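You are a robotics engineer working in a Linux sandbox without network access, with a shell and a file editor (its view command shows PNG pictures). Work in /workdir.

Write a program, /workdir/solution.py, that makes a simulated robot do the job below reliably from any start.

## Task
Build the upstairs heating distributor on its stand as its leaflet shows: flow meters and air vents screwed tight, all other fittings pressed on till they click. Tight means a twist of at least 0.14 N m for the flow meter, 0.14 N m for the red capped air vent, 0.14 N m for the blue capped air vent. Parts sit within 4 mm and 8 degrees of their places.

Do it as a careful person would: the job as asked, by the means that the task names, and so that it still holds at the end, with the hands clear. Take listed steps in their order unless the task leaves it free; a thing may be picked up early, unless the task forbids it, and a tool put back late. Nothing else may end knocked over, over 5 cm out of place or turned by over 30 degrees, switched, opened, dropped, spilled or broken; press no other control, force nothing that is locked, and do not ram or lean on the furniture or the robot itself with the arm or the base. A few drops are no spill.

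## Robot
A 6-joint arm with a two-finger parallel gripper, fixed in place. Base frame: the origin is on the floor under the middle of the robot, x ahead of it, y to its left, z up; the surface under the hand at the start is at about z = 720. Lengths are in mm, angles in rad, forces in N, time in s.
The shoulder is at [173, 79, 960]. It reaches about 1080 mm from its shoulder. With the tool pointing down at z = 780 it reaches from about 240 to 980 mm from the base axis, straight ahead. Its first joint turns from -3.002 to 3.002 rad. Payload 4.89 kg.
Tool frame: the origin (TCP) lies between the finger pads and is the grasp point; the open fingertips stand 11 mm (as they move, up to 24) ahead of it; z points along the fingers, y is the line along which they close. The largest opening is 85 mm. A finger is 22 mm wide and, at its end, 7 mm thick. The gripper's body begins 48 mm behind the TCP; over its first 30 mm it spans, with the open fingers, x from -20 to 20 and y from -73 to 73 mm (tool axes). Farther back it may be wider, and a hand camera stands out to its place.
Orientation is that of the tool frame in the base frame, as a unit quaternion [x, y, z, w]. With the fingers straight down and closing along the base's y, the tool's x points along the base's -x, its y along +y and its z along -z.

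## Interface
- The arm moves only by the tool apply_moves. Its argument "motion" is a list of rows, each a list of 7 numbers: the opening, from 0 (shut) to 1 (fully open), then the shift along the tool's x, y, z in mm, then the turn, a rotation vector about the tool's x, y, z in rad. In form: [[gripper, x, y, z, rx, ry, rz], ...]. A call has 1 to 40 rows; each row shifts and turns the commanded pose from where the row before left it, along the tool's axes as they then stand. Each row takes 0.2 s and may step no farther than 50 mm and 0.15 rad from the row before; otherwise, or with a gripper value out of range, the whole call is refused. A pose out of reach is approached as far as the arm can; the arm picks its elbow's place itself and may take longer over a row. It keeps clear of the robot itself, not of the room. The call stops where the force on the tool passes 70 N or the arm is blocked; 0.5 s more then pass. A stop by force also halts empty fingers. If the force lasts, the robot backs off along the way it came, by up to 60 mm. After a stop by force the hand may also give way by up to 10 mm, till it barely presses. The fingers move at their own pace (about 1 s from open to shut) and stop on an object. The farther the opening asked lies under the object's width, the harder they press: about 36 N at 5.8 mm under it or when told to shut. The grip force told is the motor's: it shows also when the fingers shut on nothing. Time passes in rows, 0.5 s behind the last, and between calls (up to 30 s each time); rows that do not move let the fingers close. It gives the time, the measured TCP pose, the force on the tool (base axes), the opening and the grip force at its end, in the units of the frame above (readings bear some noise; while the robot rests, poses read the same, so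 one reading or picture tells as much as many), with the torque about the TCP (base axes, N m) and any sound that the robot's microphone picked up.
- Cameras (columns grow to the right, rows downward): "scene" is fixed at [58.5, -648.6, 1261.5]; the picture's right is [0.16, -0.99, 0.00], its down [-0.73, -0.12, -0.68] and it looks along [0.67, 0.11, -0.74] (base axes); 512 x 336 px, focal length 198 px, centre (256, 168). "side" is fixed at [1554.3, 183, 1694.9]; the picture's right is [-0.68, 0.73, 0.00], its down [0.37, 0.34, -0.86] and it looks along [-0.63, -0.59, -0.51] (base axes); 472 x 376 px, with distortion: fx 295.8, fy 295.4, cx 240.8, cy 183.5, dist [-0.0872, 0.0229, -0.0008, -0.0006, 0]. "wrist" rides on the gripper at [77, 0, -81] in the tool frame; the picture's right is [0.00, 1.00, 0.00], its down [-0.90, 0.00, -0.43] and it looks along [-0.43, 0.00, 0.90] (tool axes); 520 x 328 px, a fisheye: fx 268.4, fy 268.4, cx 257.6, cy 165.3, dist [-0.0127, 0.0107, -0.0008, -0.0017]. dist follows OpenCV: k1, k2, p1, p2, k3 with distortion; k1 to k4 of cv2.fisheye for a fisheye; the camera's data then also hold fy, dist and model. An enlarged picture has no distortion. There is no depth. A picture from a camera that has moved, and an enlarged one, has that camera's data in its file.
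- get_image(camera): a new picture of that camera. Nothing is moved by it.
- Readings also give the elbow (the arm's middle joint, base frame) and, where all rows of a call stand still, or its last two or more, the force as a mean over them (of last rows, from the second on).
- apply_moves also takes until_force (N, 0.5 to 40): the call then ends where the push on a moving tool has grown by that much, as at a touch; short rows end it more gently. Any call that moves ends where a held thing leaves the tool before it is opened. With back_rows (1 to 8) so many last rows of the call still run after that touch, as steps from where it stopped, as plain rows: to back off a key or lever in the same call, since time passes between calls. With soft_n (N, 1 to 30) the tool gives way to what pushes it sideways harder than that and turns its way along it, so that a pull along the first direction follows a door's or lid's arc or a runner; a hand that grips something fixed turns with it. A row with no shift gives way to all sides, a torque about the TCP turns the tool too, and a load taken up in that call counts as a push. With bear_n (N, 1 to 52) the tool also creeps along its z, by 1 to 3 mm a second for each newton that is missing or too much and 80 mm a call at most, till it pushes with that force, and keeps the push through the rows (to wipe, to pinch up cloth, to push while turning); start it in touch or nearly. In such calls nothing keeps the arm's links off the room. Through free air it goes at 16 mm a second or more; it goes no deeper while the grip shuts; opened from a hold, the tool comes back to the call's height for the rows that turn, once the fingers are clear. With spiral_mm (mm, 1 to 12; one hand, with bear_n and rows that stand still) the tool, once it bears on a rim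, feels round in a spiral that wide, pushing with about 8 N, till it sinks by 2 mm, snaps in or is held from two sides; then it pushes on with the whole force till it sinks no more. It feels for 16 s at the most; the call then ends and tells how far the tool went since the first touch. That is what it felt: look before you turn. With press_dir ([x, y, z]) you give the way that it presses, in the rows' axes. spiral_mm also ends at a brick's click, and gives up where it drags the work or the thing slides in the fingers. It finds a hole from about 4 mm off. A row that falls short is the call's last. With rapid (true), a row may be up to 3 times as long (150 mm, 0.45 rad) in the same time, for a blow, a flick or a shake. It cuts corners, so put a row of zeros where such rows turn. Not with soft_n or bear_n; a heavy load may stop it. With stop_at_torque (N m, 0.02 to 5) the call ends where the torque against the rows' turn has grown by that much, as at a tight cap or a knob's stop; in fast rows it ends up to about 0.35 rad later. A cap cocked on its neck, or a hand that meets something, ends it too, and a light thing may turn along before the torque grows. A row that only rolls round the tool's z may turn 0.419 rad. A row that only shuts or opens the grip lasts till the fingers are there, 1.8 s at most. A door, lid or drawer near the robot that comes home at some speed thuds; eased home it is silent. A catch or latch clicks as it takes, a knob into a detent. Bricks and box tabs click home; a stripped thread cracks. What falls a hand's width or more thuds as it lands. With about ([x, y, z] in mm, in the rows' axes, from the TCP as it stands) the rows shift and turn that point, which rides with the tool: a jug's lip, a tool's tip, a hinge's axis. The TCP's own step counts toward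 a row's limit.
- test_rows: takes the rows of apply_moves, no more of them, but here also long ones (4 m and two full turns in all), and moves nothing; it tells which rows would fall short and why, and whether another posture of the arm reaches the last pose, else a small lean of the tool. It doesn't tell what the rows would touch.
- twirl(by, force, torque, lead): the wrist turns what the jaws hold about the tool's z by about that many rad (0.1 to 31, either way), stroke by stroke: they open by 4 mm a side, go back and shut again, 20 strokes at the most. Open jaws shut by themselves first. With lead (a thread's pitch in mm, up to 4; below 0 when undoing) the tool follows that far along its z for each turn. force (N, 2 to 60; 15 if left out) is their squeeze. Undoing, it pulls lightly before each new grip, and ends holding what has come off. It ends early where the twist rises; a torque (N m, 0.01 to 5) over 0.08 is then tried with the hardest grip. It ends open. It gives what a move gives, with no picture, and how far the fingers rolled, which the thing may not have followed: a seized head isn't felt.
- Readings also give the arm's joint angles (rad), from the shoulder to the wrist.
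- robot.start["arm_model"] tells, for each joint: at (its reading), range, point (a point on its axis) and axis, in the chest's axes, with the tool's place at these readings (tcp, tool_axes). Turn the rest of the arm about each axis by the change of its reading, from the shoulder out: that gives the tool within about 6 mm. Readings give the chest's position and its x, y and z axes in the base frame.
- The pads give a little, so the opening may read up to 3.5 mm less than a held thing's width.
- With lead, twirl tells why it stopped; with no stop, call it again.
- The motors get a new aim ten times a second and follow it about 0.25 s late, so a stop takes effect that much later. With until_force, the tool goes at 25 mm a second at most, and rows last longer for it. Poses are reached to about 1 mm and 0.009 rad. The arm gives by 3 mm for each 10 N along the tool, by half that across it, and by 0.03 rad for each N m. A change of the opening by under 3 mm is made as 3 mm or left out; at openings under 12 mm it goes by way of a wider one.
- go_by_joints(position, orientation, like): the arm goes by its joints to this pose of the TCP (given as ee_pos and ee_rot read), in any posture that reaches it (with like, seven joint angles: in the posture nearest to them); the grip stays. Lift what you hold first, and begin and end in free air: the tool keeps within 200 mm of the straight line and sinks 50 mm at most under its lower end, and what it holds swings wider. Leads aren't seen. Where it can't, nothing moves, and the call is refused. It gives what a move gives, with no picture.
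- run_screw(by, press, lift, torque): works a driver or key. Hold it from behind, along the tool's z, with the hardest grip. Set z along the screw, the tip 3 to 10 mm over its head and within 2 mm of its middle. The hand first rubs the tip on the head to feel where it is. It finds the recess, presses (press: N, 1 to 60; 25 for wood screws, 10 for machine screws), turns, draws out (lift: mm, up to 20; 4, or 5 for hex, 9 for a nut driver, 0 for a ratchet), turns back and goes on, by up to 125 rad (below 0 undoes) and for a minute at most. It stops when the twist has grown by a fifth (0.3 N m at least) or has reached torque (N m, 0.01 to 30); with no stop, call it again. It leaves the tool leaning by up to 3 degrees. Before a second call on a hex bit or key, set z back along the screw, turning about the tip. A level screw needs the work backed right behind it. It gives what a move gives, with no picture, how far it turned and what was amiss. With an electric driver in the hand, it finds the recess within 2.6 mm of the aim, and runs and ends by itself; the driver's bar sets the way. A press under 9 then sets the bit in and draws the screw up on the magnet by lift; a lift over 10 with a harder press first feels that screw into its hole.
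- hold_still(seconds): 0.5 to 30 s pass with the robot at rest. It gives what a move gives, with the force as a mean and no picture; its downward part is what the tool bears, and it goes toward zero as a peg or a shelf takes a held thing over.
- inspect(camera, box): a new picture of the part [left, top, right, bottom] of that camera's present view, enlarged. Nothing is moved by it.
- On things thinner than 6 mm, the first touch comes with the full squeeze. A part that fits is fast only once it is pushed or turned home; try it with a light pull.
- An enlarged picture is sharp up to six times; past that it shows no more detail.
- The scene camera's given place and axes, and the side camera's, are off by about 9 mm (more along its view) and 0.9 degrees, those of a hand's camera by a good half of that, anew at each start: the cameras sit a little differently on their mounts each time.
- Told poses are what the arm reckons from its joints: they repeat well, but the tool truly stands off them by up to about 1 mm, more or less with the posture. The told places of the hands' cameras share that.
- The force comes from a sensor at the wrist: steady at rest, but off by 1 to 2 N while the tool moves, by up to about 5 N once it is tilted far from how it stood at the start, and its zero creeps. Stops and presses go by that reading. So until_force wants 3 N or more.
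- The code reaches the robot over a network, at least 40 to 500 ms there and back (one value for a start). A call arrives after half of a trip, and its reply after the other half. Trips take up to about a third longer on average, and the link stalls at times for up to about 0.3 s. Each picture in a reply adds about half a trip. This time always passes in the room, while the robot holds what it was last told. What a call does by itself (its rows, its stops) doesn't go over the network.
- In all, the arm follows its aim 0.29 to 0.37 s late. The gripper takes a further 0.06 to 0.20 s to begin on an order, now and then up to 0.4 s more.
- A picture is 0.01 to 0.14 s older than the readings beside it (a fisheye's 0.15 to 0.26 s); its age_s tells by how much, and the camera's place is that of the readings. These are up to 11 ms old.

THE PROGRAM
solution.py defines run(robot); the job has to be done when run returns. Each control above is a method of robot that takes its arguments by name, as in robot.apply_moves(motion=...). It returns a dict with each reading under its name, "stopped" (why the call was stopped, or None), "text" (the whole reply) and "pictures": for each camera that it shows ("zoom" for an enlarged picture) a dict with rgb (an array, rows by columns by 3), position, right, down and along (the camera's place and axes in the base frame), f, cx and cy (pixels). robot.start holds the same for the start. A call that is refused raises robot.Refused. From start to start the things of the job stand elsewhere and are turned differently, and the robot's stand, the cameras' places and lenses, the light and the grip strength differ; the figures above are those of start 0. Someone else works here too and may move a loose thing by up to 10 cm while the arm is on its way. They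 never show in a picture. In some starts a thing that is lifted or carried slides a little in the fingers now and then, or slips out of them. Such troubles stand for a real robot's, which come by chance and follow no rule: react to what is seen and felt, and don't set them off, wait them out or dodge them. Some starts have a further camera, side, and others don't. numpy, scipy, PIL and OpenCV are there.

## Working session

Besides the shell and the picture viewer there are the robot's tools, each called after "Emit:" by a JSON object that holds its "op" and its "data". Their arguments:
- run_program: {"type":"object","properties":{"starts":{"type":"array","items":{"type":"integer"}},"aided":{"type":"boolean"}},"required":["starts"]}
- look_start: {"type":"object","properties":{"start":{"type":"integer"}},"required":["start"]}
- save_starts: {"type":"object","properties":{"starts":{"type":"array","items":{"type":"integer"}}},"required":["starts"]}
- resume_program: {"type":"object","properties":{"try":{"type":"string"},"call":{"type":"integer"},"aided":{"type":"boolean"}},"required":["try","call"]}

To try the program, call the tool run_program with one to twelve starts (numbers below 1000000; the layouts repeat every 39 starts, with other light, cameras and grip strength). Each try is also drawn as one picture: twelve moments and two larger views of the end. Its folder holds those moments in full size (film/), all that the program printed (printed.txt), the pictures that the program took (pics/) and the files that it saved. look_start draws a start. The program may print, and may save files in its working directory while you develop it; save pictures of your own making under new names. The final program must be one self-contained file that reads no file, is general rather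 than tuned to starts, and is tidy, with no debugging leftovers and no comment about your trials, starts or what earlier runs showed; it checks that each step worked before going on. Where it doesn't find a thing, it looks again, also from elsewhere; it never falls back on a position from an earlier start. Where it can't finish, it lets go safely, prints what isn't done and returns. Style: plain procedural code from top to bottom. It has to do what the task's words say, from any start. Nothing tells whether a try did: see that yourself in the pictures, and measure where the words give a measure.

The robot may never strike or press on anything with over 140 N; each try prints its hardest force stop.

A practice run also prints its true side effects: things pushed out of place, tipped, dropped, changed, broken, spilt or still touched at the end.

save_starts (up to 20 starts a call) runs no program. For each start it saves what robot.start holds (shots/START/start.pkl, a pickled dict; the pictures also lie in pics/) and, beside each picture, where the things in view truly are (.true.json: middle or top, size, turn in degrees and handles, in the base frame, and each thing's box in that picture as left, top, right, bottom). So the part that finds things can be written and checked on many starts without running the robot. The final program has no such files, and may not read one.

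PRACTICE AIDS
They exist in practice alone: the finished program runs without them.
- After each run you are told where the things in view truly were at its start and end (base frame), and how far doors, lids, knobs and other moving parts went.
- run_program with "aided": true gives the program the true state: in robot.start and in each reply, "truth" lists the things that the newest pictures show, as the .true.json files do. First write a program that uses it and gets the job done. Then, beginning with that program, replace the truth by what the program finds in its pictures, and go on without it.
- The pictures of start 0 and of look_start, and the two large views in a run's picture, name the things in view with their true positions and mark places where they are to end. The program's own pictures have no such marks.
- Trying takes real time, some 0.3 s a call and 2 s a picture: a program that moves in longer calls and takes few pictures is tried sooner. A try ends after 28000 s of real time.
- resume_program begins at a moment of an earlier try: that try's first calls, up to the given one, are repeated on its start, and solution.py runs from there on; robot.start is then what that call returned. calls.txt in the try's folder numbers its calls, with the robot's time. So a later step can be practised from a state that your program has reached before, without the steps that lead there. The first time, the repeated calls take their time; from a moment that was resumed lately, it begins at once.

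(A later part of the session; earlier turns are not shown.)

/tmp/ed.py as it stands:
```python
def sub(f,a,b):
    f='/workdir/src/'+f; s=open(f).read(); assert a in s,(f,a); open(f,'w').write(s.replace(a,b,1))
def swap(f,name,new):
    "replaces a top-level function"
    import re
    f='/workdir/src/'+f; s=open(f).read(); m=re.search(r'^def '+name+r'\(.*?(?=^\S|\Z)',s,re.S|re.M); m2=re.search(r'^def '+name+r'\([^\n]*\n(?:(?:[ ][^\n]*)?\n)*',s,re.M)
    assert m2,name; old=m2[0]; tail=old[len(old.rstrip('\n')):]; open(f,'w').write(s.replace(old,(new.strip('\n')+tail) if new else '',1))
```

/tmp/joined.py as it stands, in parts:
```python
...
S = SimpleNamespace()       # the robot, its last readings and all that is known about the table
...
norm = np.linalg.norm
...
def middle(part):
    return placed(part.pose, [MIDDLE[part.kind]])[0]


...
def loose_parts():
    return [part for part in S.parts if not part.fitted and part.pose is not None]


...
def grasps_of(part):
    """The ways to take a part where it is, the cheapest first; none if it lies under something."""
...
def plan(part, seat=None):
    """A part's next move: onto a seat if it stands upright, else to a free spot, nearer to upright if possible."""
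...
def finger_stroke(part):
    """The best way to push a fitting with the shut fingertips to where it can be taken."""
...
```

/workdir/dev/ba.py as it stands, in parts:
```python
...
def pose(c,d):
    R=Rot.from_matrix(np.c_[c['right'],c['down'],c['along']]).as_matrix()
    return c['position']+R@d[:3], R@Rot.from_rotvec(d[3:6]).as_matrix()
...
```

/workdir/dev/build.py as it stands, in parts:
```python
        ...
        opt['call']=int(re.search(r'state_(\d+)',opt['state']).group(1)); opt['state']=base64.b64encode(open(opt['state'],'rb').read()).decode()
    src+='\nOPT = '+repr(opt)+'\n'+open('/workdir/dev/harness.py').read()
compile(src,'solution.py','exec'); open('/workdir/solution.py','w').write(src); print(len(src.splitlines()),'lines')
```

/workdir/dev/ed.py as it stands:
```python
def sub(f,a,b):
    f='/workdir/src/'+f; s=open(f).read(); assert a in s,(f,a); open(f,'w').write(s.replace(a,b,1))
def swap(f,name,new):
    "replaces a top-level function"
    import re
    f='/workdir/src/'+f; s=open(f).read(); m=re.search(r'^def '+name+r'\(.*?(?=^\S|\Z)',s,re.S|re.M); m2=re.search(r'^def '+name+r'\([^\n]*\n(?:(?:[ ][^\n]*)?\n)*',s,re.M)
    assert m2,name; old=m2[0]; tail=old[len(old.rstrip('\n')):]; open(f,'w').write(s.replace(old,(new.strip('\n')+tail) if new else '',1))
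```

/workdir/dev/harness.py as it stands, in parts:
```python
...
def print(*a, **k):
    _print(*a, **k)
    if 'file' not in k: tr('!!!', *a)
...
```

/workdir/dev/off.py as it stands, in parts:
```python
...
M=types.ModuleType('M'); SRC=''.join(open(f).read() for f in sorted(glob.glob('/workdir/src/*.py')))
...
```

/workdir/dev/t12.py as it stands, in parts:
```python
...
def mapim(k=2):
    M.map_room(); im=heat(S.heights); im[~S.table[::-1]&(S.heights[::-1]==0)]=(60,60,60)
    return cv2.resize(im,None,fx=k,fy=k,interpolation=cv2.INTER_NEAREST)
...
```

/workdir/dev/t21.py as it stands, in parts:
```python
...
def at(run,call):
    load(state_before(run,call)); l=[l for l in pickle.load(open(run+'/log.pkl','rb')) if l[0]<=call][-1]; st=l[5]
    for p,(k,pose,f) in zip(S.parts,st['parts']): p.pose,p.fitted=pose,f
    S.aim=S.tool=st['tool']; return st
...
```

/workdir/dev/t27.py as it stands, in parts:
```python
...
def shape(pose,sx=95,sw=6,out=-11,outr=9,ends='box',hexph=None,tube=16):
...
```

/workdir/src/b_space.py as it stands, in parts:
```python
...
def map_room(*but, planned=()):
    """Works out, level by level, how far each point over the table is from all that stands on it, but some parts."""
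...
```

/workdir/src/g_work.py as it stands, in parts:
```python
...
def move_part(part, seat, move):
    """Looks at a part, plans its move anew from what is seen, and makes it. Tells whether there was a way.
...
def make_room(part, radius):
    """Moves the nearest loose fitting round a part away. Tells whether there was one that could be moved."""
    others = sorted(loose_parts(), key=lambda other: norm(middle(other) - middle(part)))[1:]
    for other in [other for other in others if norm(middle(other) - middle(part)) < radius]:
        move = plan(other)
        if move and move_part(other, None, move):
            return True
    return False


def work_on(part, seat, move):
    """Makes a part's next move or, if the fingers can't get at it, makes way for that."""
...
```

Emit:
{"op": "run_program", "data": {"starts": [28,0,5,14,20,25,33,37], "aided": true}}

```text
start 28: the program ran to its end; ended at 1692 s after 659 calls; force stops 0; side effects: none; picture: runs/043_start28/film.png
truly, at the start (base frame, mm): flow bar middle [606.0, -512.0, 750.0], turned 45.0 degrees; return bar middle [651.0, -556.0, 750.0], turned 45.0 degrees; saddle clip middle [382.0, -801.0, 731.0], turned 135.0 degrees; saddle clip middle [296.0, -565.0, 731.0], turned -157.0 degrees; saddle clip middle [259.0, -434.0, 731.0], turned -156.0 degrees; saddle clip middle [409.0, -600.0, 731.0], turned -19.0 degrees; flow meter middle [757.0, -237.0, 733.0], turned -119.0 degrees; flow meter middle [351.0, -345.0, 733.0], turned -140.0 degrees; flow meter middle [887.0, -260.0, 733.0], turned 72.0 degrees; flow meter middle [569.0, -136.0, 733.0], turned -5.0 degrees; red capped air vent middle [691.0, -28.0, 735.0], turned 34.0 degrees; blue capped air vent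 middle [338.0, -637.0, 735.0], turned 61.0 degrees; valve actuator middle [812.0, -314.0, 740.0], turned 112.0 degrees; valve actuator middle [496.0, -250.0, 740.0], turned 159.0 degrees; valve actuator middle [709.0, -130.0, 740.0], turned -63.0 degrees; valve actuator middle [762.0, -67.0, 740.0], turned -141.0 degrees
truly, at the end (base frame, mm): 
Setback: the clip left the fingers.
Setback: the clip left the fingers.
Setback: the clip left the fingers.
Setback: the clip is no longer where it was.
Setback: a finger met something beside the clip.
Setback: the clip left the fingers.
Setback: the fingers find no way to the clip.
Setback: the fingers find no way to the clip.
Setback: the fingers find no way to the clip.
Setback: the fingers find no way to the clip.
Setback: the fingers find no way to the clip.
Setback: the fingers find no way to the clip.
Setback: the fingers find no way to the clip.
Not done. Still to be put on: clip, blue vent, red vent, meter, meter, meter, meter, actuator, actuator, actuator, actuator, blue handle, red handle, blue dial, red dial
filled 5 t 1691.5 cpu 199 wall 1688

start 0: the program ran to its end; ended at 1886 s after 864 calls; force stops 0; side effects: none; picture: runs/043_start0/film.png
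truly, at the start (base frame, mm): flow bar middle [490.0, -372.0, 750.0], turned -135.0 degrees; return bar middle [445.0, -327.0, 750.0], turned -135.0 degrees; saddle clip middle [963.0, -417.0, 731.0], turned 85.0 degrees; saddle clip middle [695.0, -262.0, 731.0], turned 60.0 degrees; saddle clip middle [807.0, -136.0, 731.0], turned 30.0 degrees; saddle clip middle [656.0, -148.0, 731.0], turned -117.0 degrees; flow meter middle [431.0, -638.0, 733.0], turned 122.0 degrees; flow meter middle [438.0, -840.0, 733.0], turned 52.0 degrees; flow meter middle [258.0, -533.0, 733.0], turned -52.0 degrees; flow meter middle [314.0, -863.0, 733.0], turned -97.0 degrees; red capped air vent middle [334.0, -771.0, 735.0], turned 165.0 degrees; blue capped air vent middle [748.0, -78.0, 735.0], turned -161.0 degrees; valve actuator middle [515.0, -713.0, 740.0], turned 95.0 degrees; valve actuator middle [229.0, -783.0, 740.0], turned -26.0 degrees; valve actuator middle [601.0, -624.0, 740.0], turned 24.0 degrees; valve actuator middle [254.0, -628.0, 740.0], turned -104.0 degrees
truly, at the end (base frame, mm): flow bar middle [629.0, -509.0, 800.0], turned -135.0 degrees; return bar middle [565.0, -446.0, 767.0], turned -135.0 degrees; saddle clip middle [503.0, -420.0, 738.0], turned -152.0 degrees; saddle clip middle [672.0, -255.0, 731.0], turned 14.0 degrees; saddle clip middle [622.0, -389.0, 777.0], turned 45.0 degrees; saddle clip middle [460.0, -552.0, 777.0], turned -135.0 degrees; flow meter middle [431.0, -638.0, 733.0], turned 122.0 degrees; flow meter middle [438.0, -840.0, 733.0], turned 52.0 degrees; flow meter middle [258.0, -533.0, 733.0], turned -52.0 degrees; flow meter middle [314.0, -863.0, 733.0], turned -97.0 degrees; red capped air vent middle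 [334.0, -771.0, 735.0], turned 165.0 degrees; blue capped air vent middle [748.0, -78.0, 735.0], turned -161.0 degrees; valve actuator middle [515.0, -713.0, 740.0], turned 95.0 degrees; valve actuator middle [229.0, -783.0, 740.0], turned -26.0 degrees; valve actuator middle [601.0, -624.0, 740.0], turned 24.0 degrees; valve actuator middle [254.0, -628.0, 740.0], turned -104.0 degrees
Setback: the clip left the fingers.
Setback: the clip left the fingers.
Setback: the clip did not click.
Setback: the clip left the fingers.
Setback: the clip left the fingers.
Setback: the fingers did not shut on the clip as they should.
Setback: a finger met something beside the clip.
Setback: a finger met something beside the clip.
Setback: a finger met something beside the clip.
Not done. Still to be put on: clip, clip, blue vent, red vent, meter, meter, meter, meter, actuator, actuator, actuator, actuator, blue handle, red handle, blue dial, red dial
filled 4 t 1886.3 cpu 212 wall 1801

start 5: the program ran to its end; ended at 1654 s after 803 calls; force stops 0; side effects: mani handle1 on the floor; picture: runs/043_start5/film.png
truly, at the start (base frame, mm): flow bar middle [747.0, -371.0, 750.0], turned 45.0 degrees; return bar middle [792.0, -415.0, 750.0], turned 45.0 degrees; saddle clip middle [634.0, -621.0, 731.0], turned 113.0 degrees; saddle clip middle [228.0, -330.0, 731.0], turned -141.0 degrees; saddle clip middle [450.0, -303.0, 731.0], turned -46.0 degrees; saddle clip middle [496.0, -481.0, 731.0], turned -135.0 degrees; flow meter middle [868.0, -27.0, 733.0], turned 59.0 degrees; flow meter middle [1027.0, -77.0, 733.0], turned -43.0 degrees; flow meter middle [823.0, -98.0, 733.0], turned -137.0 degrees; flow meter middle [990.0, 17.0, 733.0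], turned 126.0 degrees; red capped air vent middle [947.0, 114.0, 735.0], turned 150.0 degrees; blue capped air vent middle [529.0, -689.0, 735.0], turned 88.0 degrees; valve actuator middle [566.0, -193.0, 740.0], turned -147.0 degrees; valve actuator middle [935.0, -133.0, 740.0], turned 170.0 degrees; valve actuator middle [823.0, 125.0, 740.0], turned 84.0 degrees; valve actuator middle [663.0, 13.0, 740.0], turned 166.0 degrees
truly, at the end (base frame, mm): flow bar middle [609.0, -233.0, 800.0], turned 45.0 degrees; return bar middle [673.0, -296.0, 767.0], turned 45.0 degrees; saddle clip middle [615.0, -354.0, 777.0], turned 45.0 degrees; saddle clip middle [552.0, -290.0, 810.0], turned -135.0 degrees; saddle clip middle [714.0, -127.0, 810.0], turned 45.0 degrees; saddle clip middle [778.0, -191.0, 777.0], turned -135.0 degrees; flow meter middle [868.0, -27.0, 733.0], turned 59.0 degrees; flow meter middle [1027.0, -77.0, 733.0], turned -43.0 degrees; flow meter middle [823.0, -98.0, 733.0], turned -137.0 degrees; flow meter middle [990.0, 17.0, 733.0], turned 126.0 degrees; red capped air vent middle [947.0, 114.0, 735.0], turned 150.0 degrees; blue capped air vent middle [529.0, -689.0, 735.0], turned 88.0 degrees; valve actuator middle [566.0, -193.0, 740.0], turned -147.0 degrees; valve actuator middle [935.0, -133.0, 740.0], turned 170.0 degrees; valve actuator middle [823.0, 125.0, 740.0], turned 84.0 degrees; valve actuator middle [663.0, 13.0, 740.0], turned 166.0 degrees
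Setback: the clip left the fingers.
Setback: the clip left the fingers.
Setback: the clip left the fingers.
Setback: the clip left the fingers.
Setback: the blue handle left the fingers.
Setback: the red handle left the fingers.
Setback: the blue dial left the fingers.
Setback: the fingers find no way to the blue dial.
Setback: the fingers find no way to the blue dial.
Setback: the blue dial left the fingers.
Setback: the red dial left the fingers.
Not done. Still to be put on: blue vent, red vent, meter, meter, meter, meter, actuator, actuator, actuator, actuator, blue handle
filled 9 t 1654.4 cpu 140 wall 1780

start 14: the program ran to its end; ended at 2405 s after 1077 calls; force stops 0; side effects: mani handle0 on the floor; picture: runs/043_start14/film.png
truly, at the start (base frame, mm): flow bar middle [712.0, -406.0, 750.0], turned 45.0 degrees; return bar middle [757.0, -450.0, 750.0], turned 45.0 degrees; saddle clip middle [644.0, -391.0, 731.0], turned 139.0 degrees; saddle clip middle [417.0, -567.0, 731.0], turned -172.0 degrees; saddle clip middle [424.0, -690.0, 731.0], turned 18.0 degrees; saddle clip middle [449.0, -287.0, 731.0], turned 148.0 degrees; flow meter middle [656.0, -62.0, 733.0], turned -160.0 degrees; flow meter middle [740.0, 0.0, 733.0], turned -35.0 degrees; flow meter middle [1018.0, -138.0, 733.0], turned 69.0 degrees; flow meter middle [837.0, -70.0, 733.0], turned -132.0 degrees; red capped air vent middle [997.0, -62.0, 735.0], turned 137.0 degrees; blue capped air vent middle [352.0, -377.0, 735.0], turned 55.0 degrees; valve actuator middle [682.0, 56.0, 740.0], turned -128.0 degrees; valve actuator middle [959.0, -259.0, 740.0], turned 149.0 degrees; valve actuator middle [962.0, 24.0, 740.0], turned -20.0 degrees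; valve actuator middle [871.0, -118.0, 740.0], turned 34.0 degrees
truly, at the end (base frame, mm): flow bar middle [574.0, -268.0, 800.0], turned 45.0 degrees; return bar middle [637.0, -331.0, 767.0], turned 45.0 degrees; saddle clip middle [679.0, -163.0, 810.0], turned 46.0 degrees; saddle clip middle [516.0, -325.0, 810.0], turned -134.0 degrees; saddle clip middle [580.0, -389.0, 777.0], turned 45.0 degrees; saddle clip middle [742.0, -226.0, 777.0], turned 45.0 degrees; flow meter middle [656.0, -62.0, 733.0], turned -160.0 degrees; flow meter middle [740.0, 0.0, 733.0], turned -35.0 degrees; flow meter middle [1000.0, -219.0, 733.0], turned -63.0 degrees; flow meter middle [837.0, -70.0, 733.0], turned -132.0 degrees; red capped air vent middle [836.0, 98.0, 745.0], turned -89.0 degrees; blue capped air vent middle [352.0, -377.0, 735.0], turned 55.0 degrees; valve actuator middle [682.0, 56.0, 740.0], turned -128.0 degrees; valve actuator middle [906.0, -356.0, 740.0], turned 59.0 degrees; valve actuator middle [752.0, 143.0, 740.0], turned 32.0 degrees; valve actuator middle [871.0, -118.0, 740.0], turned 34.0 degrees
Setback: the return bar left the fingers.
Setback: the clip is no longer where it was.
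Setback: the clip left the fingers.
Setback: the clip left the fingers.
Setback: the clip left the fingers.
Setback: the clip left the fingers.
Setback: the clip left the fingers.
Setback: the blue handle left the fingers.
Setback: the red handle left the fingers.
Setback: the fingers did not shut on the red handle as they should.
Setback: the meter left the fingers.
Setback: the fingers find no way to the red handle.
Setback: the fingers find no way to the red handle.
Setback: the fingers find no way to the red handle.
Setback: the blue dial left the fingers.
Setback: the red dial left the fingers.
Not done. Still to be put on: blue vent, red vent, meter, meter, meter, meter, actuator, actuator, actuator, actuator, red handle
filled 9 t 2405.2 cpu 184 wall 2431

start 20: the program ran to its end; ended at 1698 s after 799 calls; force stops 0; side effects: mani dial0 on the floor; picture: runs/043_start20/film.png
truly, at the start (base frame, mm): flow bar middle [748.0, -512.0, 750.0], turned 45.0 degrees; return bar middle [792.0, -556.0, 750.0], turned 45.0 degrees; saddle clip middle [441.0, -747.0, 731.0], turned -49.0 degrees; saddle clip middle [457.0, -553.0, 731.0], turned 162.0 degrees; saddle clip middle [577.0, -594.0, 731.0], turned 95.0 degrees; saddle clip middle [592.0, -757.0, 731.0], turned -85.0 degrees; flow meter middle [899.0, -283.0, 733.0], turned 100.0 degrees; flow meter middle [743.0, -69.0, 733.0], turned 80.0 degrees; flow meter middle [893.0, -94.0, 733.0], turned -175.0 degrees; flow meter middle [1021.0, -410.0, 733.0], turned -53.0 degrees; red capped air vent middle [1017.0, -294.0, 735.0], turned -146.0 degrees; blue capped air vent middle [504.0, -783.0, 735.0], turned -62.0 degrees; valve actuator middle [771.0, -152.0, 740.0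], turned 34.0 degrees; valve actuator middle [815.0, 12.0, 740.0], turned -20.0 degrees; valve actuator middle [1002.0, -104.0, 740.0], turned -81.0 degrees; valve actuator middle [1043.0, -194.0, 740.0], turned -12.0 degrees
truly, at the end (base frame, mm): flow bar middle [610.0, -372.0, 800.0], turned 45.0 degrees; return bar middle [672.0, -437.0, 767.0], turned 45.0 degrees; saddle clip middle [552.0, -431.0, 810.0], turned 45.0 degrees; saddle clip middle [615.0, -495.0, 777.0], turned -135.0 degrees; saddle clip middle [778.0, -332.0, 777.0], turned -135.0 degrees; saddle clip middle [714.0, -269.0, 810.0], turned -135.0 degrees; flow meter middle [899.0, -283.0, 733.0], turned 100.0 degrees; flow meter middle [743.0, -69.0, 733.0], turned 80.0 degrees; flow meter middle [893.0, -94.0, 733.0], turned -175.0 degrees; flow meter middle [1021.0, -410.0, 733.0], turned -53.0 degrees; red capped air vent middle [1017.0, -294.0, 735.0], turned -146.0 degrees; blue capped air vent middle [504.0, -783.0, 735.0], turned -62.0 degrees; valve actuator middle [771.0, -152.0, 740.0], turned 34.0 degrees; valve actuator middle [815.0, 12.0, 740.0], turned -20.0 degrees; valve actuator middle [1002.0, -104.0, 740.0], turned -81.0 degrees; valve actuator middle [1043.0, -194.0, 740.0], turned -12.0 degrees
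Setback: the clip left the fingers.
Setback: the clip left the fingers.
Setback: the clip left the fingers.
Setback: the clip left the fingers.
Setback: the fingers did not shut on the blue handle as they should.
Setback: the red handle left the fingers.
Setback: the fingers did not shut on the red handle as they should.
Setback: the blue dial left the fingers.
Setback: the red dial left the fingers.
Not done. Still to be put on: blue vent, red vent, meter, meter, meter, meter, actuator, actuator, actuator, actuator, red dial
filled 9 t 1698.4 cpu 150 wall 1775

start 25: the program ran to its end; ended at 1060 s after 452 calls; force stops 0; side effects: none; picture: runs/043_start25/film.png
truly, at the start (base frame, mm): flow bar middle [641.0, -477.0, 750.0], turned 45.0 degrees; return bar middle [686.0, -521.0, 750.0], turned 45.0 degrees; saddle clip middle [495.0, -752.0, 731.0], turned 154.0 degrees; saddle clip middle [428.0, -570.0, 731.0], turned 73.0 degrees; saddle clip middle [230.0, -640.0, 731.0], turned 2.0 degrees; saddle clip middle [217.0, -489.0, 731.0], turned 140.0 degrees; flow meter middle [773.0, -256.0, 733.0], turned 153.0 degrees; flow meter middle [984.0, -245.0, 733.0], turned -135.0 degrees; flow meter middle [799.0, -52.0, 733.0], turned -120.0 degrees; flow meter middle [594.0, -27.0, 733.0], turned 38.0 degrees; red capped air vent middle [755.0, -137.0, 735.0], turned 81.0 degrees; blue capped air vent middle [415.0, -722.0, 735.0], turned -95.0 degrees; valve actuator middle [669.0, -80.0, 740.0], turned -70.0 degrees; valve actuator middle [866.0, -328.0, 740.0], turned -89.0 degrees; valve actuator middle [823.0, -206.0, 740.0], turned 28.0 degrees; valve actuator middle [602.0, -153.0, 740.0], turned -158.0 degrees
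truly, at the end (base frame, mm): flow bar middle [502.0, -339.0, 800.0], turned 45.0 degrees; return bar middle [567.0, -402.0, 767.0], turned 45.0 degrees; saddle clip middle [608.0, -233.0, 810.0], turned -135.0 degrees; saddle clip middle [672.0, -297.0, 777.0], turned 45.0 degrees; saddle clip middle [445.0, -396.0, 810.0], turned 45.0 degrees; saddle clip middle [509.0, -460.0, 777.0], turned -135.0 degrees; flow meter middle [773.0, -256.0, 733.0], turned 153.0 degrees; flow meter middle [984.0, -245.0, 733.0], turned -135.0 degrees; flow meter middle [799.0, -52.0, 733.0], turned -120.0 degrees; flow meter middle [594.0, -27.0, 733.0], turned 38.0 degrees; red capped air vent middle [755.0, -137.0, 735.0], turned 81.0 degrees; blue capped air vent middle [412.0, -722.0, 735.0], turned 180.0 degrees; valve actuator middle [669.0, -80.0, 740.0], turned -70.0 degrees; valve actuator middle [866.0, -328.0, 740.0], turned -89.0 degrees; valve actuator middle [823.0, -206.0, 740.0], turned 28.0 degrees; valve actuator middle [602.0, -153.0, 740.0], turned -158.0 degrees
Setback: the clip left the fingers.
Setback: the clip left the fingers.
Setback: the clip left the fingers.
Setback: the clip left the fingers.
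Setback: the blue handle left the fingers.
Setback: the red handle left the fingers.
Setback: the blue dial left the fingers.
Setback: the red dial left the fingers.
filled 10 t 1059.9 cpu 112 wall 1025

start 33: the program ran to its end; ended at 1540 s after 723 calls; force stops 0; side effects: mani dial1 on the floor; picture: runs/043_start33/film.png
truly, at the start (base frame, mm): flow bar middle [609.0, -16.0, 750.0], turned -90.0 degrees; return bar middle [546.0, -16.0, 750.0], turned -90.0 degrees; saddle clip middle [661.0, 222.0, 731.0], turned 11.0 degrees; saddle clip middle [881.0, 10.0, 731.0], turned 168.0 degrees; saddle clip middle [785.0, 363.0, 731.0], turned -120.0 degrees; saddle clip middle [534.0, 366.0, 731.0], turned 75.0 degrees; flow meter middle [556.0, -378.0, 733.0], turned -39.0 degrees; flow meter middle [594.0, -291.0, 733.0], turned 124.0 degrees; flow meter middle [569.0, -449.0, 733.0], turned 32.0 degrees; flow meter middle [953.0, -329.0, 733.0], turned -120.0 degrees; red capped air vent middle [870.0, -171.0, 735.0], turned -119.0 degrees; blue capped air vent middle [488.0, 103.0, 735.0], turned -7.0 degrees; valve actuator middle [745.0, -299.0, 740.0], turned -55.0 degrees; valve actuator middle [668.0, -364.0, 740.0], turned -84.0 degrees; valve actuator middle [795.0, -386.0, 740.0], turned 7.0 degrees; valve actuator middle [751.0, -481.0, 740.0], turned -30.0 degrees
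truly, at the end (base frame, mm): flow bar middle [805.0, -16.0, 800.0], turned -90.0 degrees; return bar middle [715.0, -17.0, 767.0], turned -90.0 degrees; saddle clip middle [715.0, 65.0, 777.0], turned -90.0 degrees; saddle clip middle [805.0, -165.0, 810.0], turned 90.0 degrees; saddle clip middle [805.0, 65.0, 810.0], turned 90.0 degrees; saddle clip middle [715.0, -165.0, 777.0], turned 90.0 degrees; flow meter middle [556.0, -378.0, 733.0], turned -39.0 degrees; flow meter middle [594.0, -291.0, 733.0], turned 124.0 degrees; flow meter middle [569.0, -449.0, 733.0], turned 32.0 degrees; flow meter middle [953.0, -329.0, 733.0], turned -120.0 degrees; red capped air vent middle [870.0, -171.0, 735.0], turned -119.0 degrees; blue capped air vent middle [488.0, 103.0, 735.0], turned -7.0 degrees; valve actuator middle [745.0, -299.0, 740.0], turned -55.0 degrees; valve actuator middle [668.0, -364.0, 740.0], turned -84.0 degrees; valve actuator middle [795.0, -386.0, 740.0], turned 7.0 degrees; valve actuator middle [751.0, -481.0, 740.0], turned -30.0 degrees
Setback: the clip left the fingers.
Setback: the clip left the fingers.
Setback: the clip left the fingers.
Setback: the clip left the fingers.
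Setback: the blue handle left the fingers.
Setback: the red handle left the fingers.
Setback: the blue dial left the fingers.
Setback: the red dial left the fingers.
Not done. Still to be put on: blue vent, red vent, meter, meter, meter, meter, actuator, actuator, actuator, actuator, blue dial
filled 9 t 1539.5 cpu 129 wall 1569

start 37: the program ran to its end; ended at 1558 s after 785 calls; force stops 0; side effects: none; picture: runs/043_start37/film.png
truly, at the start (base frame, mm): flow bar middle [747.0, -441.0, 750.0], turned 45.0 degrees; return bar middle [792.0, -486.0, 750.0], turned 45.0 degrees; saddle clip middle [346.0, -531.0, 731.0], turned 115.0 degrees; saddle clip middle [492.0, -472.0, 731.0], turned -19.0 degrees; saddle clip middle [470.0, -587.0, 731.0], turned -165.0 degrees; saddle clip middle [404.0, -630.0, 731.0], turned -162.0 degrees; flow meter middle [1006.0, -372.0, 733.0], turned -75.0 degrees; flow meter middle [659.0, -169.0, 733.0], turned 24.0 degrees; flow meter middle [858.0, -149.0, 733.0], turned 33.0 degrees; flow meter middle [965.0, -294.0, 733.0], turned -40.0 degrees; red capped air vent middle [952.0, 74.0, 735.0], turned -66.0 degrees; blue capped air vent middle [491.0, -746.0, 735.0], turned -90.0 degrees; valve actuator middle [1015.0, -121.0, 740.0], turned 114.0 degrees; valve actuator middle [770.0, -57.0, 740.0], turned -7.0 degrees; valve actuator middle [1086.0, -228.0, 740.0], turned 121.0 degrees; valve actuator middle [982.0, -197.0, 740.0], turned -52.0 degrees
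truly, at the end (base frame, mm): flow bar middle [609.0, -303.0, 800.0], turned 45.0 degrees; return bar middle [672.0, -367.0, 767.0], turned 45.0 degrees; saddle clip middle [347.0, -531.0, 731.0], turned 115.0 degrees; saddle clip middle [346.0, -506.0, 742.0], turned 53.0 degrees; saddle clip middle [778.0, -262.0, 777.0], turned -135.0 degrees; saddle clip middle [615.0, -424.0, 777.0], turned -135.0 degrees; flow meter middle [1006.0, -372.0, 733.0], turned -75.0 degrees; flow meter middle [659.0, -169.0, 733.0], turned 24.0 degrees; flow meter middle [858.0, -149.0, 733.0], turned 33.0 degrees; flow meter middle [965.0, -294.0, 733.0], turned -40.0 degrees; red capped air vent middle [952.0, 74.0, 735.0], turned -66.0 degrees; blue capped air vent middle [491.0, -746.0, 735.0], turned -90.0 degrees; valve actuator middle [1015.0, -121.0, 740.0], turned 114.0 degrees; valve actuator middle [770.0, -57.0, 740.0], turned -7.0 degrees; valve actuator middle [1086.0, -228.0, 740.0], turned 121.0 degrees; valve actuator middle [982.0, -197.0, 740.0], turned -52.0 degrees
Setback: the clip left the fingers.
Setback: the clip left the fingers.
Setback: the clip left the fingers.
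Not done. Still to be put on: clip, clip, blue vent, red vent, meter, meter, meter, meter, actuator, actuator, actuator, actuator, blue handle, red handle, blue dial, red dial
filled 4 t 1558.0 cpu 213 wall 1661
```

```bash
cd /workdir; for s in 28 0 37; do echo "#### $s"; python dev/tv.py runs/043_start$s 60 | grep -v -E "TEST DROP|left the fingers" | cut -c1-200 | uniq | head -48; done
```

```text
#### 28
 ^-0.5 w37.8 ^0.2
= 67 flow bar
  69 flow bar final c3.7 w 32 16 across 37 roll [0,] r 18 sw15 pitch 0 from [-32.5 -151.6] to [-0. 45.] ^-0.0 w32.0 ^5.7 ^-1.7
  bar True[-0.3 45.1 62.] flow bar: [0.7 -0.8 -4.1]
= 85 return bar
  87 return bar final c0.0 w 32 16 across 32 roll [0,] r 0 sw0 pitch 0 from [-33.5 -214.] to [-0. -45.] ^-0.0 w32.0 ^6.4 ^-0.9
  bar True[0.4 -45. 29.5] return bar: [0.8 -0.4 -4.6]
= 103 return bar
= 103 clip
  105 clip final c2.0 w 55 16 sw0 pitch 0 from [-224.9 149.1] to [-113.9 -45.] ^-0.6 w54.4
  118 !!! search clip (array([-86.3, 113.7, 11.5]), 'clip: no truth')
  120 clip final c2.2 w 55 16 sw0 pitch 0 from [-319.8 130.2] to [-113.9 -45.] ^-0.4 w54.4
  133 !!! search clip (array([-303.9, 70.8, 11.5]), 'clip: no truth')
  135 clip final c3.3 w 55 16 sw7 pitch 0 from [-395.6 -197.6] to [-113.9 -45.] ^-0.1 w54.4
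  148 !!! search clip (array([-393.9, -143.2, 10.]), 'clip: no truth')
  150 clip final c5.4 w 55 16 sw0 pitch 0 from [-290. 30.1] to [-113.9 -45.]
  152 !!! Setback: the clip is no longer where it was. | rc155 FALSE  recheck False None
  159 !!! search clip (array([-253.3, -7.4, 11.5]), 'clip: no truth')
  161 clip to spot c16.1 w 55 16 sw75 pitch 90 from [-394.2 -143.6] to [-393.4 119.1] ^0.6 w54.4 ^-0.6
  173 clip final c2.2 w 55 16 sw0 pitch 0 from [-396.5 118.6] to [-113.9 -45.] ^-0.0 w54.4 ^2.7 heard: snap STOP ^0.8
= 185 clip
  187 clip to spot c26.4 w 55 16 sw158 pitch 180 from [-304.3 70.4] to [-382.2 112.3] ^0.2 w54.4 ^-0.1
  199 clip to spot c14.8 w 55 16 sw68 pitch 90 from [-385. 116.9] to [-373.4 119.1] ^-0.2 w54.4 ^-0.1
  211 clip final c2.2 w 55 16 sw0 pitch 0 from [-378.9 118.8] to [114.7 -45.] ^0.6 w54.7 ^0.4 heard: snap ^-1.0
= 223 clip
  225 clip to spot c47.4 w 55 9 sw38 pitch 0 from [-254. -8.] to [-250. 160.] ^48.1
  229 !!! Setback: a finger met something beside the clip.
  234 blue vent to spot c31.8 w 30 16 sw90 pitch 90 from [-312.1 -51.5] to [-34.1 -166.7] ^0.8 w29.4 ^-0.4
  248 blue dial to spot c11.0 w 37.5 16 sw0 pitch 0 from [-376.7 22.7] to [-350. 30.] ^-0.9 w38.1 ^0.1
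  262 blue dial to spot c10.9 w 37.5 16 sw0 pitch 0 from [-350. 31.1] to [-340. 30.] ^0.1 w38.1 ^0.2
  276 blue dial to spot c10.9 w 37.5 16 sw0 pitch 0 from [-340.5 30.5] to [-340. 30.] ^0.3 w38.1 ^0.1
  290 blue dial to spot c10.9 w 37.5 16 sw0 pitch 0 from [-340. 31.1] to [-340. 30.] ^0.6 w38.1 ^0.1
  304 blue dial to spot c10.9 w 37.5 16 sw0 pitch 0 from [-340.4 30.4] to [-340. 30.] ^0.0 w38.1 ^-0.1
  318 blue dial to spot c10.9 w 37.5 16 sw0 pitch 0 from [-340.7 30.4] to [-340. 30.] ^0.9 w38.1 ^-0.3
  332 blue dial to spot c10.9 w 37.5 16 sw0 pitch 0 from [-340.4 30.9] to [-340. 30.] ^0.5 w38.1 ^-0.0
  346 blue dial to spot c10.9 w 37.5 16 sw0 pitch 0 from [-340.1 30.4] to [-340. 30.] ^0.6 w38.1 ^-0.0
  360 blue dial to spot c10.9 w 37.5 16 sw0 pitch 0 from [-340.3 30.8] to [-340. 30.] ^-0.1 w38.1 ^0.3
  374 blue dial to spot c10.9 w 37.5 16 sw0 pitch 0 from [-340.4 30.1] to [-340. 30.] ^0.6 w38.1 ^0.0
  388 blue dial to spot c10.9 w 37.5 16 sw0 pitch 0 from [-340.8 30.5] to [-340. 30.] ^0.6 w38.1 ^0.1
  402 blue dial to spot c10.9 w 37.5 16 sw0 pitch 0 from [-339.9 30.1] to [-340. 30.] ^-0.1 w38.1 ^-0.0
= 412 clip
  416 blue dial to spot c10.9 w 37.5 16 sw0 pitch 0 from [-340.3 31.3] to [-340. 30.] ^-0.5 w38.1 ^-0.0
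  428 clip to spot c46.9 w 55 9 sw30 pitch 0 from [-253.5 -8.3] to [-250. 160.] ^-0.6 w54.4 ^0.1
  440 clip final c2.1 w 55 16 sw0 pitch 0 from [-250.1 161.4] to [114. 45.2] ^0.2 w54.4
  453 !!! search clip (array([-113.4, 143.6, 11.5]), 'clip: [0.4 -2.9 -0.5] yaw -179.0 vs -1 tilt 180 vs 180')
  457 meter to spot c63.8 w 26 16 sw68 pitch 90 from [-91.5 167.5] to [-221. 159.5] ^-0.6 w27.2 ^2.2
  469 !!! Setback: the fingers find no way to the clip.
  472 !!! Setback: the fingers find no way to the clip.
#### 0

  bar True[-0.2 45. 62.] flow bar: [-0.4 -1.3 -4.1]
= 60 return bar
  62 return bar final c0.0 w 32 16 across 32 roll [0,] r 0 sw0 pitch 0 from [-33.4 -213.2] to [0. -45.] ^-0.1 w31.9 ^-0.3
  bar True[-0.5 -45.1 29.5] return bar: [-0.8 -2.1 -4.6]
= 76
  78 clip to spot c16.4 w 20 16 sw30 pitch 0 from [-334.9 216.] to [-10. -160.] ^-0.5 w20.0 ^3.0
= 88 return bar
= 88 clip
  90 clip final c2.1 w 55 16 sw0 pitch 0 from [-9.6 -159.9] to [-114.8 -45.1] ^0.3 w54.3
  103 !!! search clip (array([-11.4, -106. , 11.5]), 'clip: [-0.4 -1.7 6.5] yaw -155.0 vs 25 tilt 167 vs 0')
  105 clip final c2.1 w 55 16 sw0 pitch 0 from [-422.5 -92.6] to [-114.8 -45.1] ^-0.1 w54.3
  118 !!! search clip (array([-338.8, -114.8, 11.5]), 'clip: [-1.3 -2.8 2.5] yaw 29.0 vs -151 tilt 15 vs 0')
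  120 clip final c2.1 w 55 16 sw0 pitch 0 from [-338. -114.6] to [-114.8 -45.1] ^-0.7 w54.3 ^4.5 ^2.6 ^1.8 ^1.8 ^5.2 ^-0.3 ^-1.2
  144 !!! Setback: the clip did not click.
  147 clip final c5.1 w 55 16 sw0 pitch 0 from [-114.3 -45.3] to [-114.8 -45.1] ^0.4 w54.3 ^3.6 ^3.4 heard: snap STOP ^3.8
= 161 clip
  163 clip final c2.6 w 55 16 sw0 pitch 0 from [-308.9 -191.6] to [113.8 -45.1] ^-0.5 w54.3
  176 !!! search clip (array([-245.4, -175.8, 11.5]), 'clip: [-0.1 -1.7 -0.5] yaw 58.0 vs 58 tilt 180 vs 180')
  178 clip final c3.5 w 55 16 sw15 pitch 0 from [-256.6 -82.9] to [113.8 -45.1] ^0.5 w54.3
  191 !!! search clip (array([-243.4, -104.5, 11.5]), 'clip: [-0.3 -0.9 -0.5] yaw 14.0 vs 13 tilt 180 vs 180')
  193 clip to spot c16.0 w 20 16 sw22 pitch 0 from [-9.2 -99.9] to [0. -160.] ^0.1 w11.7 stopped in row 1: the held thing left the tool; the commanded pose is now the measured one [198 work_on/take/gr
  199 !!! Setback: the fingers did not shut on the clip as they should.
  204 !!! search clip (array([-7.5, -107.8, 11.5]), 'clip: [0.6 -1.2 6.5] yaw -152.0 vs 28 tilt 167 vs 180')
  206 clip to spot c30.2 w 55 9 sw158 pitch 180 from [-245.1 -176.1] to [-217.7 -207.7] ^10.1
  210 !!! Setback: a finger met something beside the clip.
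  213 clip to spot c33.6 w 55 9 sw158 pitch 180 from [-245.3 -175.6] to [-217.7 -207.7] ^10.3
  217 !!! Setback: a finger met something beside the clip.
  220 clip to spot c36.2 w 55 9 sw158 pitch 180 from [-245.1 -175.9] to [-217.7 -207.7] ^9.9
  224 !!! Setback: a finger met something beside the clip.
  228 clip c 2.9 30 [-0.7 -0.7] toolz [-0. -0.] [-245.1 -176.1] 597 axis [0. 0.] ^-0.7
  233  to [-266.3 -197.3]
  237 !!! search clip (array([-264.2, -188.8, 11.5]), 'clip: no truth')
  239 clip to spot c26.6 w 55 16 sw165 pitch 180 from [-264.4 -188.] to [-197.7 -197.7] ^0.1 w54.3 ^1.1
  251 clip to spot c14.1 w 55 16 sw60 pitch 90 from [-195.1 -195.1] to [-192.5 -192.5] ^0.2 w54.3 ^-1.5
  263 clip final c2.1 w 55 16 sw0 pitch 0 from [-196.6 -195.6] to [113.8 -45.1] ^0.1 w54.3 ^0.5 heard: snap STOP ^-0.8
= 275 clip
  279 red handle to spot c17.0 w 54 16 sw60 pitch 90 from [-324.9 -122.2] to [-290. -200.] ^0.5 w53.9 ^1.4
  293 red handle to spot c11.0 w 54 16 sw0 pitch 0 from [-291.1 -200.8] to [-290. -200.] ^-0.7 w53.9 ^-0.0
  307 red handle to spot c11.0 w 54 16 sw0 pitch 0 from [-289.9 -200.1] to [-290. -200.] ^0.2 w53.9 ^-0.2
  321 red handle to spot c11.0 w 54 16 sw0 pitch 0 from [-290.1 -200.1] to [-290. -200.] ^-0.5 w53.9 ^-0.1
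  335 red handle to spot c10.9 w 54 16 sw0 pitch 0 from [-290.1 -199.9] to [-290. -200.] ^-0.0 w53.9 ^-0.0
  349 red handle to spot c11.0 w 54 16 sw0 pitch 0 from [-290. -200.2] to [-290. -200.] ^0.7 w53.9 ^0.1
  363 red handle to spot c10.9 w 54 16 sw0 pitch 0 from [-290. -199.8] to [-290. -200.] ^-0.5 w53.9 ^0.1
  377 red handle to spot c11.0 w 54 16 sw0 pitch 0 from [-290.1 -199.9] to [-290. -200.] ^-0.7 w53.9 ^-0.0
  391 red handle to spot c11.0 w 54 16 sw0 pitch 0 from [-289.7 -200.] to [-290. -200.] ^-0.2 w53.9 ^-0.1
  405 red handle to spot c10.9 w 54 16 sw0 pitch 0 from [-290. -200.2] to [-290. -200.] ^0.3 w53.9 ^-0.2
  419 red handle to spot c11.0 w 54 16 sw0 pitch 0 from [-290.5 -200.3] to [-290. -200.] ^-0.2 w53.9 ^-0.4
#### 37
 ^0.1 w32.0 ^-0.4
  bar True[-0. 45. 62.] flow bar: [0.9 0.6 -4.1]
= 71 return bar
  73 return bar final c0.1 w 32 16 across 32 roll [0,] r 0 sw0 pitch 0 from [-32.9 -213.7] to [0. -45.] ^-0.3 w32.0 ^-0.1
  bar True[-0.2 -44.6 29.5] return bar: [0.8 0.1 -4.6]
= 87 return bar
= 87 clip
  89 clip final c3.0 w 55 16 sw0 pitch 0 from [-331. -58.] to [-114.5 -44.6] ^0.2 w54.4
  102 !!! search clip (array([-358.3, -37.6, 11.5]), 'clip: [1.1 0.1 -0.5] yaw -21.0 vs 161 tilt 180 vs 0')
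  104 clip final c3.0 w 55 16 sw0 pitch 0 from [-409.4 -40.6] to [-114.5 -44.6] ^-0.2 w54.4
  117 !!! search clip (array([-419.1, -35.8, 10.]), 'clip: [0.4 -0.2 0.] yaw 22.0 vs -156 tilt 90 vs 90')
  119 clip final c3.1 w 55 16 sw0 pitch 0 from [-389.2 169.2] to [-114.5 -44.6] ^-0.2 w54.7
  132 !!! search clip (array([-362.8, 82.9, 11.5]), 'clip: [-2.5 3. 10.5] yaw 53.0 vs -129 tilt 26 vs 0')
  134 clip to spot c26.0 w 55 16 sw158 pitch 180 from [-358.4 -37.2] to [-342.8 -49.4] ^-0.6 w54.4 ^-0.7
  146 clip to spot c15.0 w 55 16 sw60 pitch 90 from [-418.6 -35.4] to [-406.6 -0.9] ^0.0 w54.4 ^-0.4
  158 clip final c3.0 w 55 16 sw0 pitch 0 from [-403. -0.9] to [-114.5 -44.6] ^0.2 w54.4 ^0.5 heard: snap ^-0.8
= 170 clip
  172 clip to spot c14.2 w 55 16 sw60 pitch 90 from [-342.2 -52.8] to [-340.9 -46.6] ^-0.1 w54.4 ^-1.0
  184 clip final c3.1 w 55 16 sw0 pitch 0 from [-342.1 -41.6] to [114.1 -44.6] ^-0.3 w54.4 ^0.7 heard: snap ^-0.5
= 196 clip
  200 blue handle to spot c34.6 w 16 16 sw98 pitch 90 from [-298.7 69.3] to [-339.1 -42.] ^0.5 w16.3 ^0.0
  214 blue handle to spot c16.1 w 54 16 sw60 pitch 90 from [-339.4 -30.3] to [-340. -30.] ^0.5 w54.1 ^0.8
  228 blue handle to spot c10.9 w 54 16 sw0 pitch 0 from [-339.7 -29.2] to [-340. -30.] ^0.7 w54.1 ^0.1
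  242 blue handle to spot c10.9 w 54 16 sw0 pitch 0 from [-340.8 -29.7] to [-340. -30.] ^0.6 w54.1 ^-0.1
  256 blue handle to spot c10.9 w 54 16 sw0 pitch 0 from [-340.1 -30.1] to [-340. -30.] ^-0.5 w54.1 ^0.3
  270 blue handle to spot c10.9 w 54 16 sw0 pitch 0 from [-339.2 -30.] to [-340. -30.] ^0.3 w54.1 ^-0.1
  284 blue handle to spot c10.9 w 54 16 sw0 pitch 0 from [-340.4 -29.6] to [-340. -30.] ^0.6 w54.1 ^-0.2
  298 blue handle to spot c10.9 w 54 16 sw0 pitch 0 from [-340.5 -29.5] to [-340. -30.] ^0.2 w54.1 ^0.2
  312 blue handle to spot c10.9 w 54 16 sw0 pitch 0 from [-340.4 -29.6] to [-340. -30.] ^0.2 w54.1 ^-0.1
  326 blue handle to spot c10.9 w 54 16 sw0 pitch 0 from [-340.5 -30.5] to [-340. -30.] ^0.8 w54.1 ^-0.3
  340 blue handle to spot c10.9 w 54 16 sw0 pitch 0 from [-340.5 -29.7] to [-340. -30.] ^0.2 w54.1 ^-0.1
  354 blue handle to spot c10.9 w 54 16 sw0 pitch 0 from [-340. -30.2] to [-340. -30.] ^-0.0 w54.1 ^0.2
  368 blue handle to spot c10.9 w 54 16 sw0 pitch 0 from [-340. -29.5] to [-340. -30.] ^-0.2 w54.1 ^-0.1
  382 blue handle to spot c10.9 w 54 16 sw0 pitch 0 from [-341.5 -30.2] to [-340. -30.] ^0.1 w54.1 ^-0.1
= 392 clip
  396 blue handle to spot c10.9 w 54 16 sw0 pitch 0 from [-340.2 -28.7] to [-340. -30.] ^0.1 w54.1 ^-0.0
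  410 blue handle to spot c10.9 w 54 16 sw0 pitch 0 from [-339.8 -30.] to [-340. -30.] ^-0.2 w54.1 ^-0.2
  424 blue handle to spot c10.9 w 54 16 sw0 pitch 0 from [-340.1 -29.9] to [-340. -30.] ^-0.0 w54.1 ^-0.1
  438 blue handle to spot c10.9 w 54 16 sw0 pitch 0 from [-340.8 -30.] to [-340. -30.] ^0.2 w54.1 ^-0.1
  452 blue handle to spot c10.9 w 54 16 sw0 pitch 0 from [-341.1 -30.] to [-340. -30.] ^-0.3 w54.1 ^0.1
  466 blue handle to spot c10.9 w 54 16 sw0 pitch 0 from [-339.2 -29.7] to [-340. -30.] ^-0.3 w54.1 ^0.2
  480 blue handle to spot c10.9 w 54 16 sw0 pitch 0 from [-339.8 -30.2] to [-340. -30.] ^-0.2 w54.1 ^0.2
  494 blue handle to spot c10.9 w 54 16 sw0 pitch 0 from [-339.9 -30.1] to [-340. -30.] ^0.3 w54.1 ^0.3
  508 blue handle to spot c10.9 w 54 16 sw0 pitch 0 from [-339.9 -29.9] to [-340. -30.] ^-0.4 w54.1 ^-0.1
  522 blue handle to spot c10.9 w 54 16 sw0 pitch 0 from [-340.2 -30.4] to [-340. -30.] ^-0.2 w54.1 ^-0.2
  536 blue handle to spot c10.9 w 54 16 sw0 pitch 0 from [-341.1 -30.] to [-340. -30.] ^-0.0 w54.1 ^0.1
  550 blue handle to spot c10.9 w 54 16 sw0 pitch 0 from [-339.8 -30.] to [-340. -30.] ^-0.3 w54.1 ^-0.2
  564 blue handle to spot c10.9 w 54 16 sw0 pitch 0 from [-340.5 -30.] to [-340. -30.] ^0.1 w54.1 ^-0.1
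```

```bash
cd /workdir && cat > /tmp/e.py <<'EOF'
import sys; sys.path.insert(0,'/workdir/dev')
from ed import *
sub('g_work.py','''        if move and move_part(other, None, move):
            return True
    return False


def work_on''','''        if move and norm((move.goal - other.pose)[:2, 3]) > 45 and move_part(other, None, move):
            return True
    return False


def work_on''')
EOF
python /tmp/e.py; cat > dev/t45.py <<'EOF'
import sys; sys.path.insert(0,'dev')
from t21 import *
for a in sys.argv[1:]:
    r,call,kind,x,y=a.split(':'); at('runs/'+r.replace('s','_start'),int(call))
    p=min((p for p in M.loose_parts() if p.kind==kind),key=lambda p:np.linalg.norm(sp(M.middle(p))-(float(x),float(y))))
    M.map_room(p); g=M.grasps_of(p); print(a,sp(M.middle(p)),p.pose[2,2].round(2),'grasps',[(x.width,round(x.swing/M.DEG),round(float(x.cost),1)) for x in g[:6]])
    m=M.plan(p); print('  plan',m and (m.cost,sp(m.goal[:3,3]),m.goal[2,2]))
    k=M.finger_stroke(p); print('  stroke',k.cost, k.cost<999 and (k.length,k.way@S.stand[:3,:3]))
    M.map_room(p); im=mapim(4); c=px(M.middle(p),4); cv2.circle(im,c,8,(255,255,255),2); cv2.imwrite(f'view/m{call}.png',im[max(c[1]-250,0):c[1]+250,max(c[0]-300,0):c[0]+300])
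EOF
python dev/t45.py 043s28:472:clip:-113:143 043s0:277:clip:-8:-108 043s0:277:clip:-243:-104 043s37:198:clip:-362:82; grep -n "no way" -B3 runs/043_start28/trace.txt | head -8 | cut -c1-200; python dev/pv.py 043s28:455,469 043s0:204,277 043s37:198 -o c=3 s=.7; python - <<'EOF'
import cv2,numpy as np
a=cv2.imread('/workdir/view/a.png'); b=np.hstack([cv2.imread(f'/workdir/view/m{c}.png') for c in (472,198)]); b=cv2.resize(b,(a.shape[1],b.shape[0]*a.shape[1]//b.shape[1])); cv2.imwrite('/workdir/view/a.png',np.vstack([a,b]))
EOF
```

```text
043s28:472:clip:-113:143 [-112.  124.] -1.0 grasps []
  plan None
  stroke inf False
043s0:277:clip:-8:-108 [  -8. -108.] -1.0 grasps []
  plan None
  stroke 7.080709967057009 (np.int64(45), array([ 0.87, -0.5 ,  0.  ]))
043s0:277:clip:-243:-104 [-243. -104.] -1.0 grasps []
  plan None
  stroke 2.859999999999999 (np.int64(30), array([ 0.71, -0.71,  0.  ]))
043s37:198:clip:-362:82 [-363.   83.] 1.0 grasps []
  plan None
  stroke inf False
629-468 recheck/look_at/travel 20  t 1162.2 [332.3, -360.5, 830.4] F [0.9, -0.3, 0.5] T [0.04, 0.13, 0.0] w 85.1
630-469 recheck/look_at/picture picture 
631-   recheck True clip: truth-belief [-0.1 -0.8 -0.5] yaw -175.0 vs 4 tilt 180 vs 180
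632:!!! Setback: the fingers find no way to the clip.
--
634-471 recheck/look_at/travel 3  t 1168.4 [348.2, -369.8, 830.8] F [1.4, -0.2, 0.5] T [0.02, 0.2, 0.01] w 85.1
635-472 recheck/look_at/picture picture 
636-   recheck True clip: truth-belief [-0.1  0.2 -0.5] yaw -175.0 vs -175 tilt 180 vs 180
```

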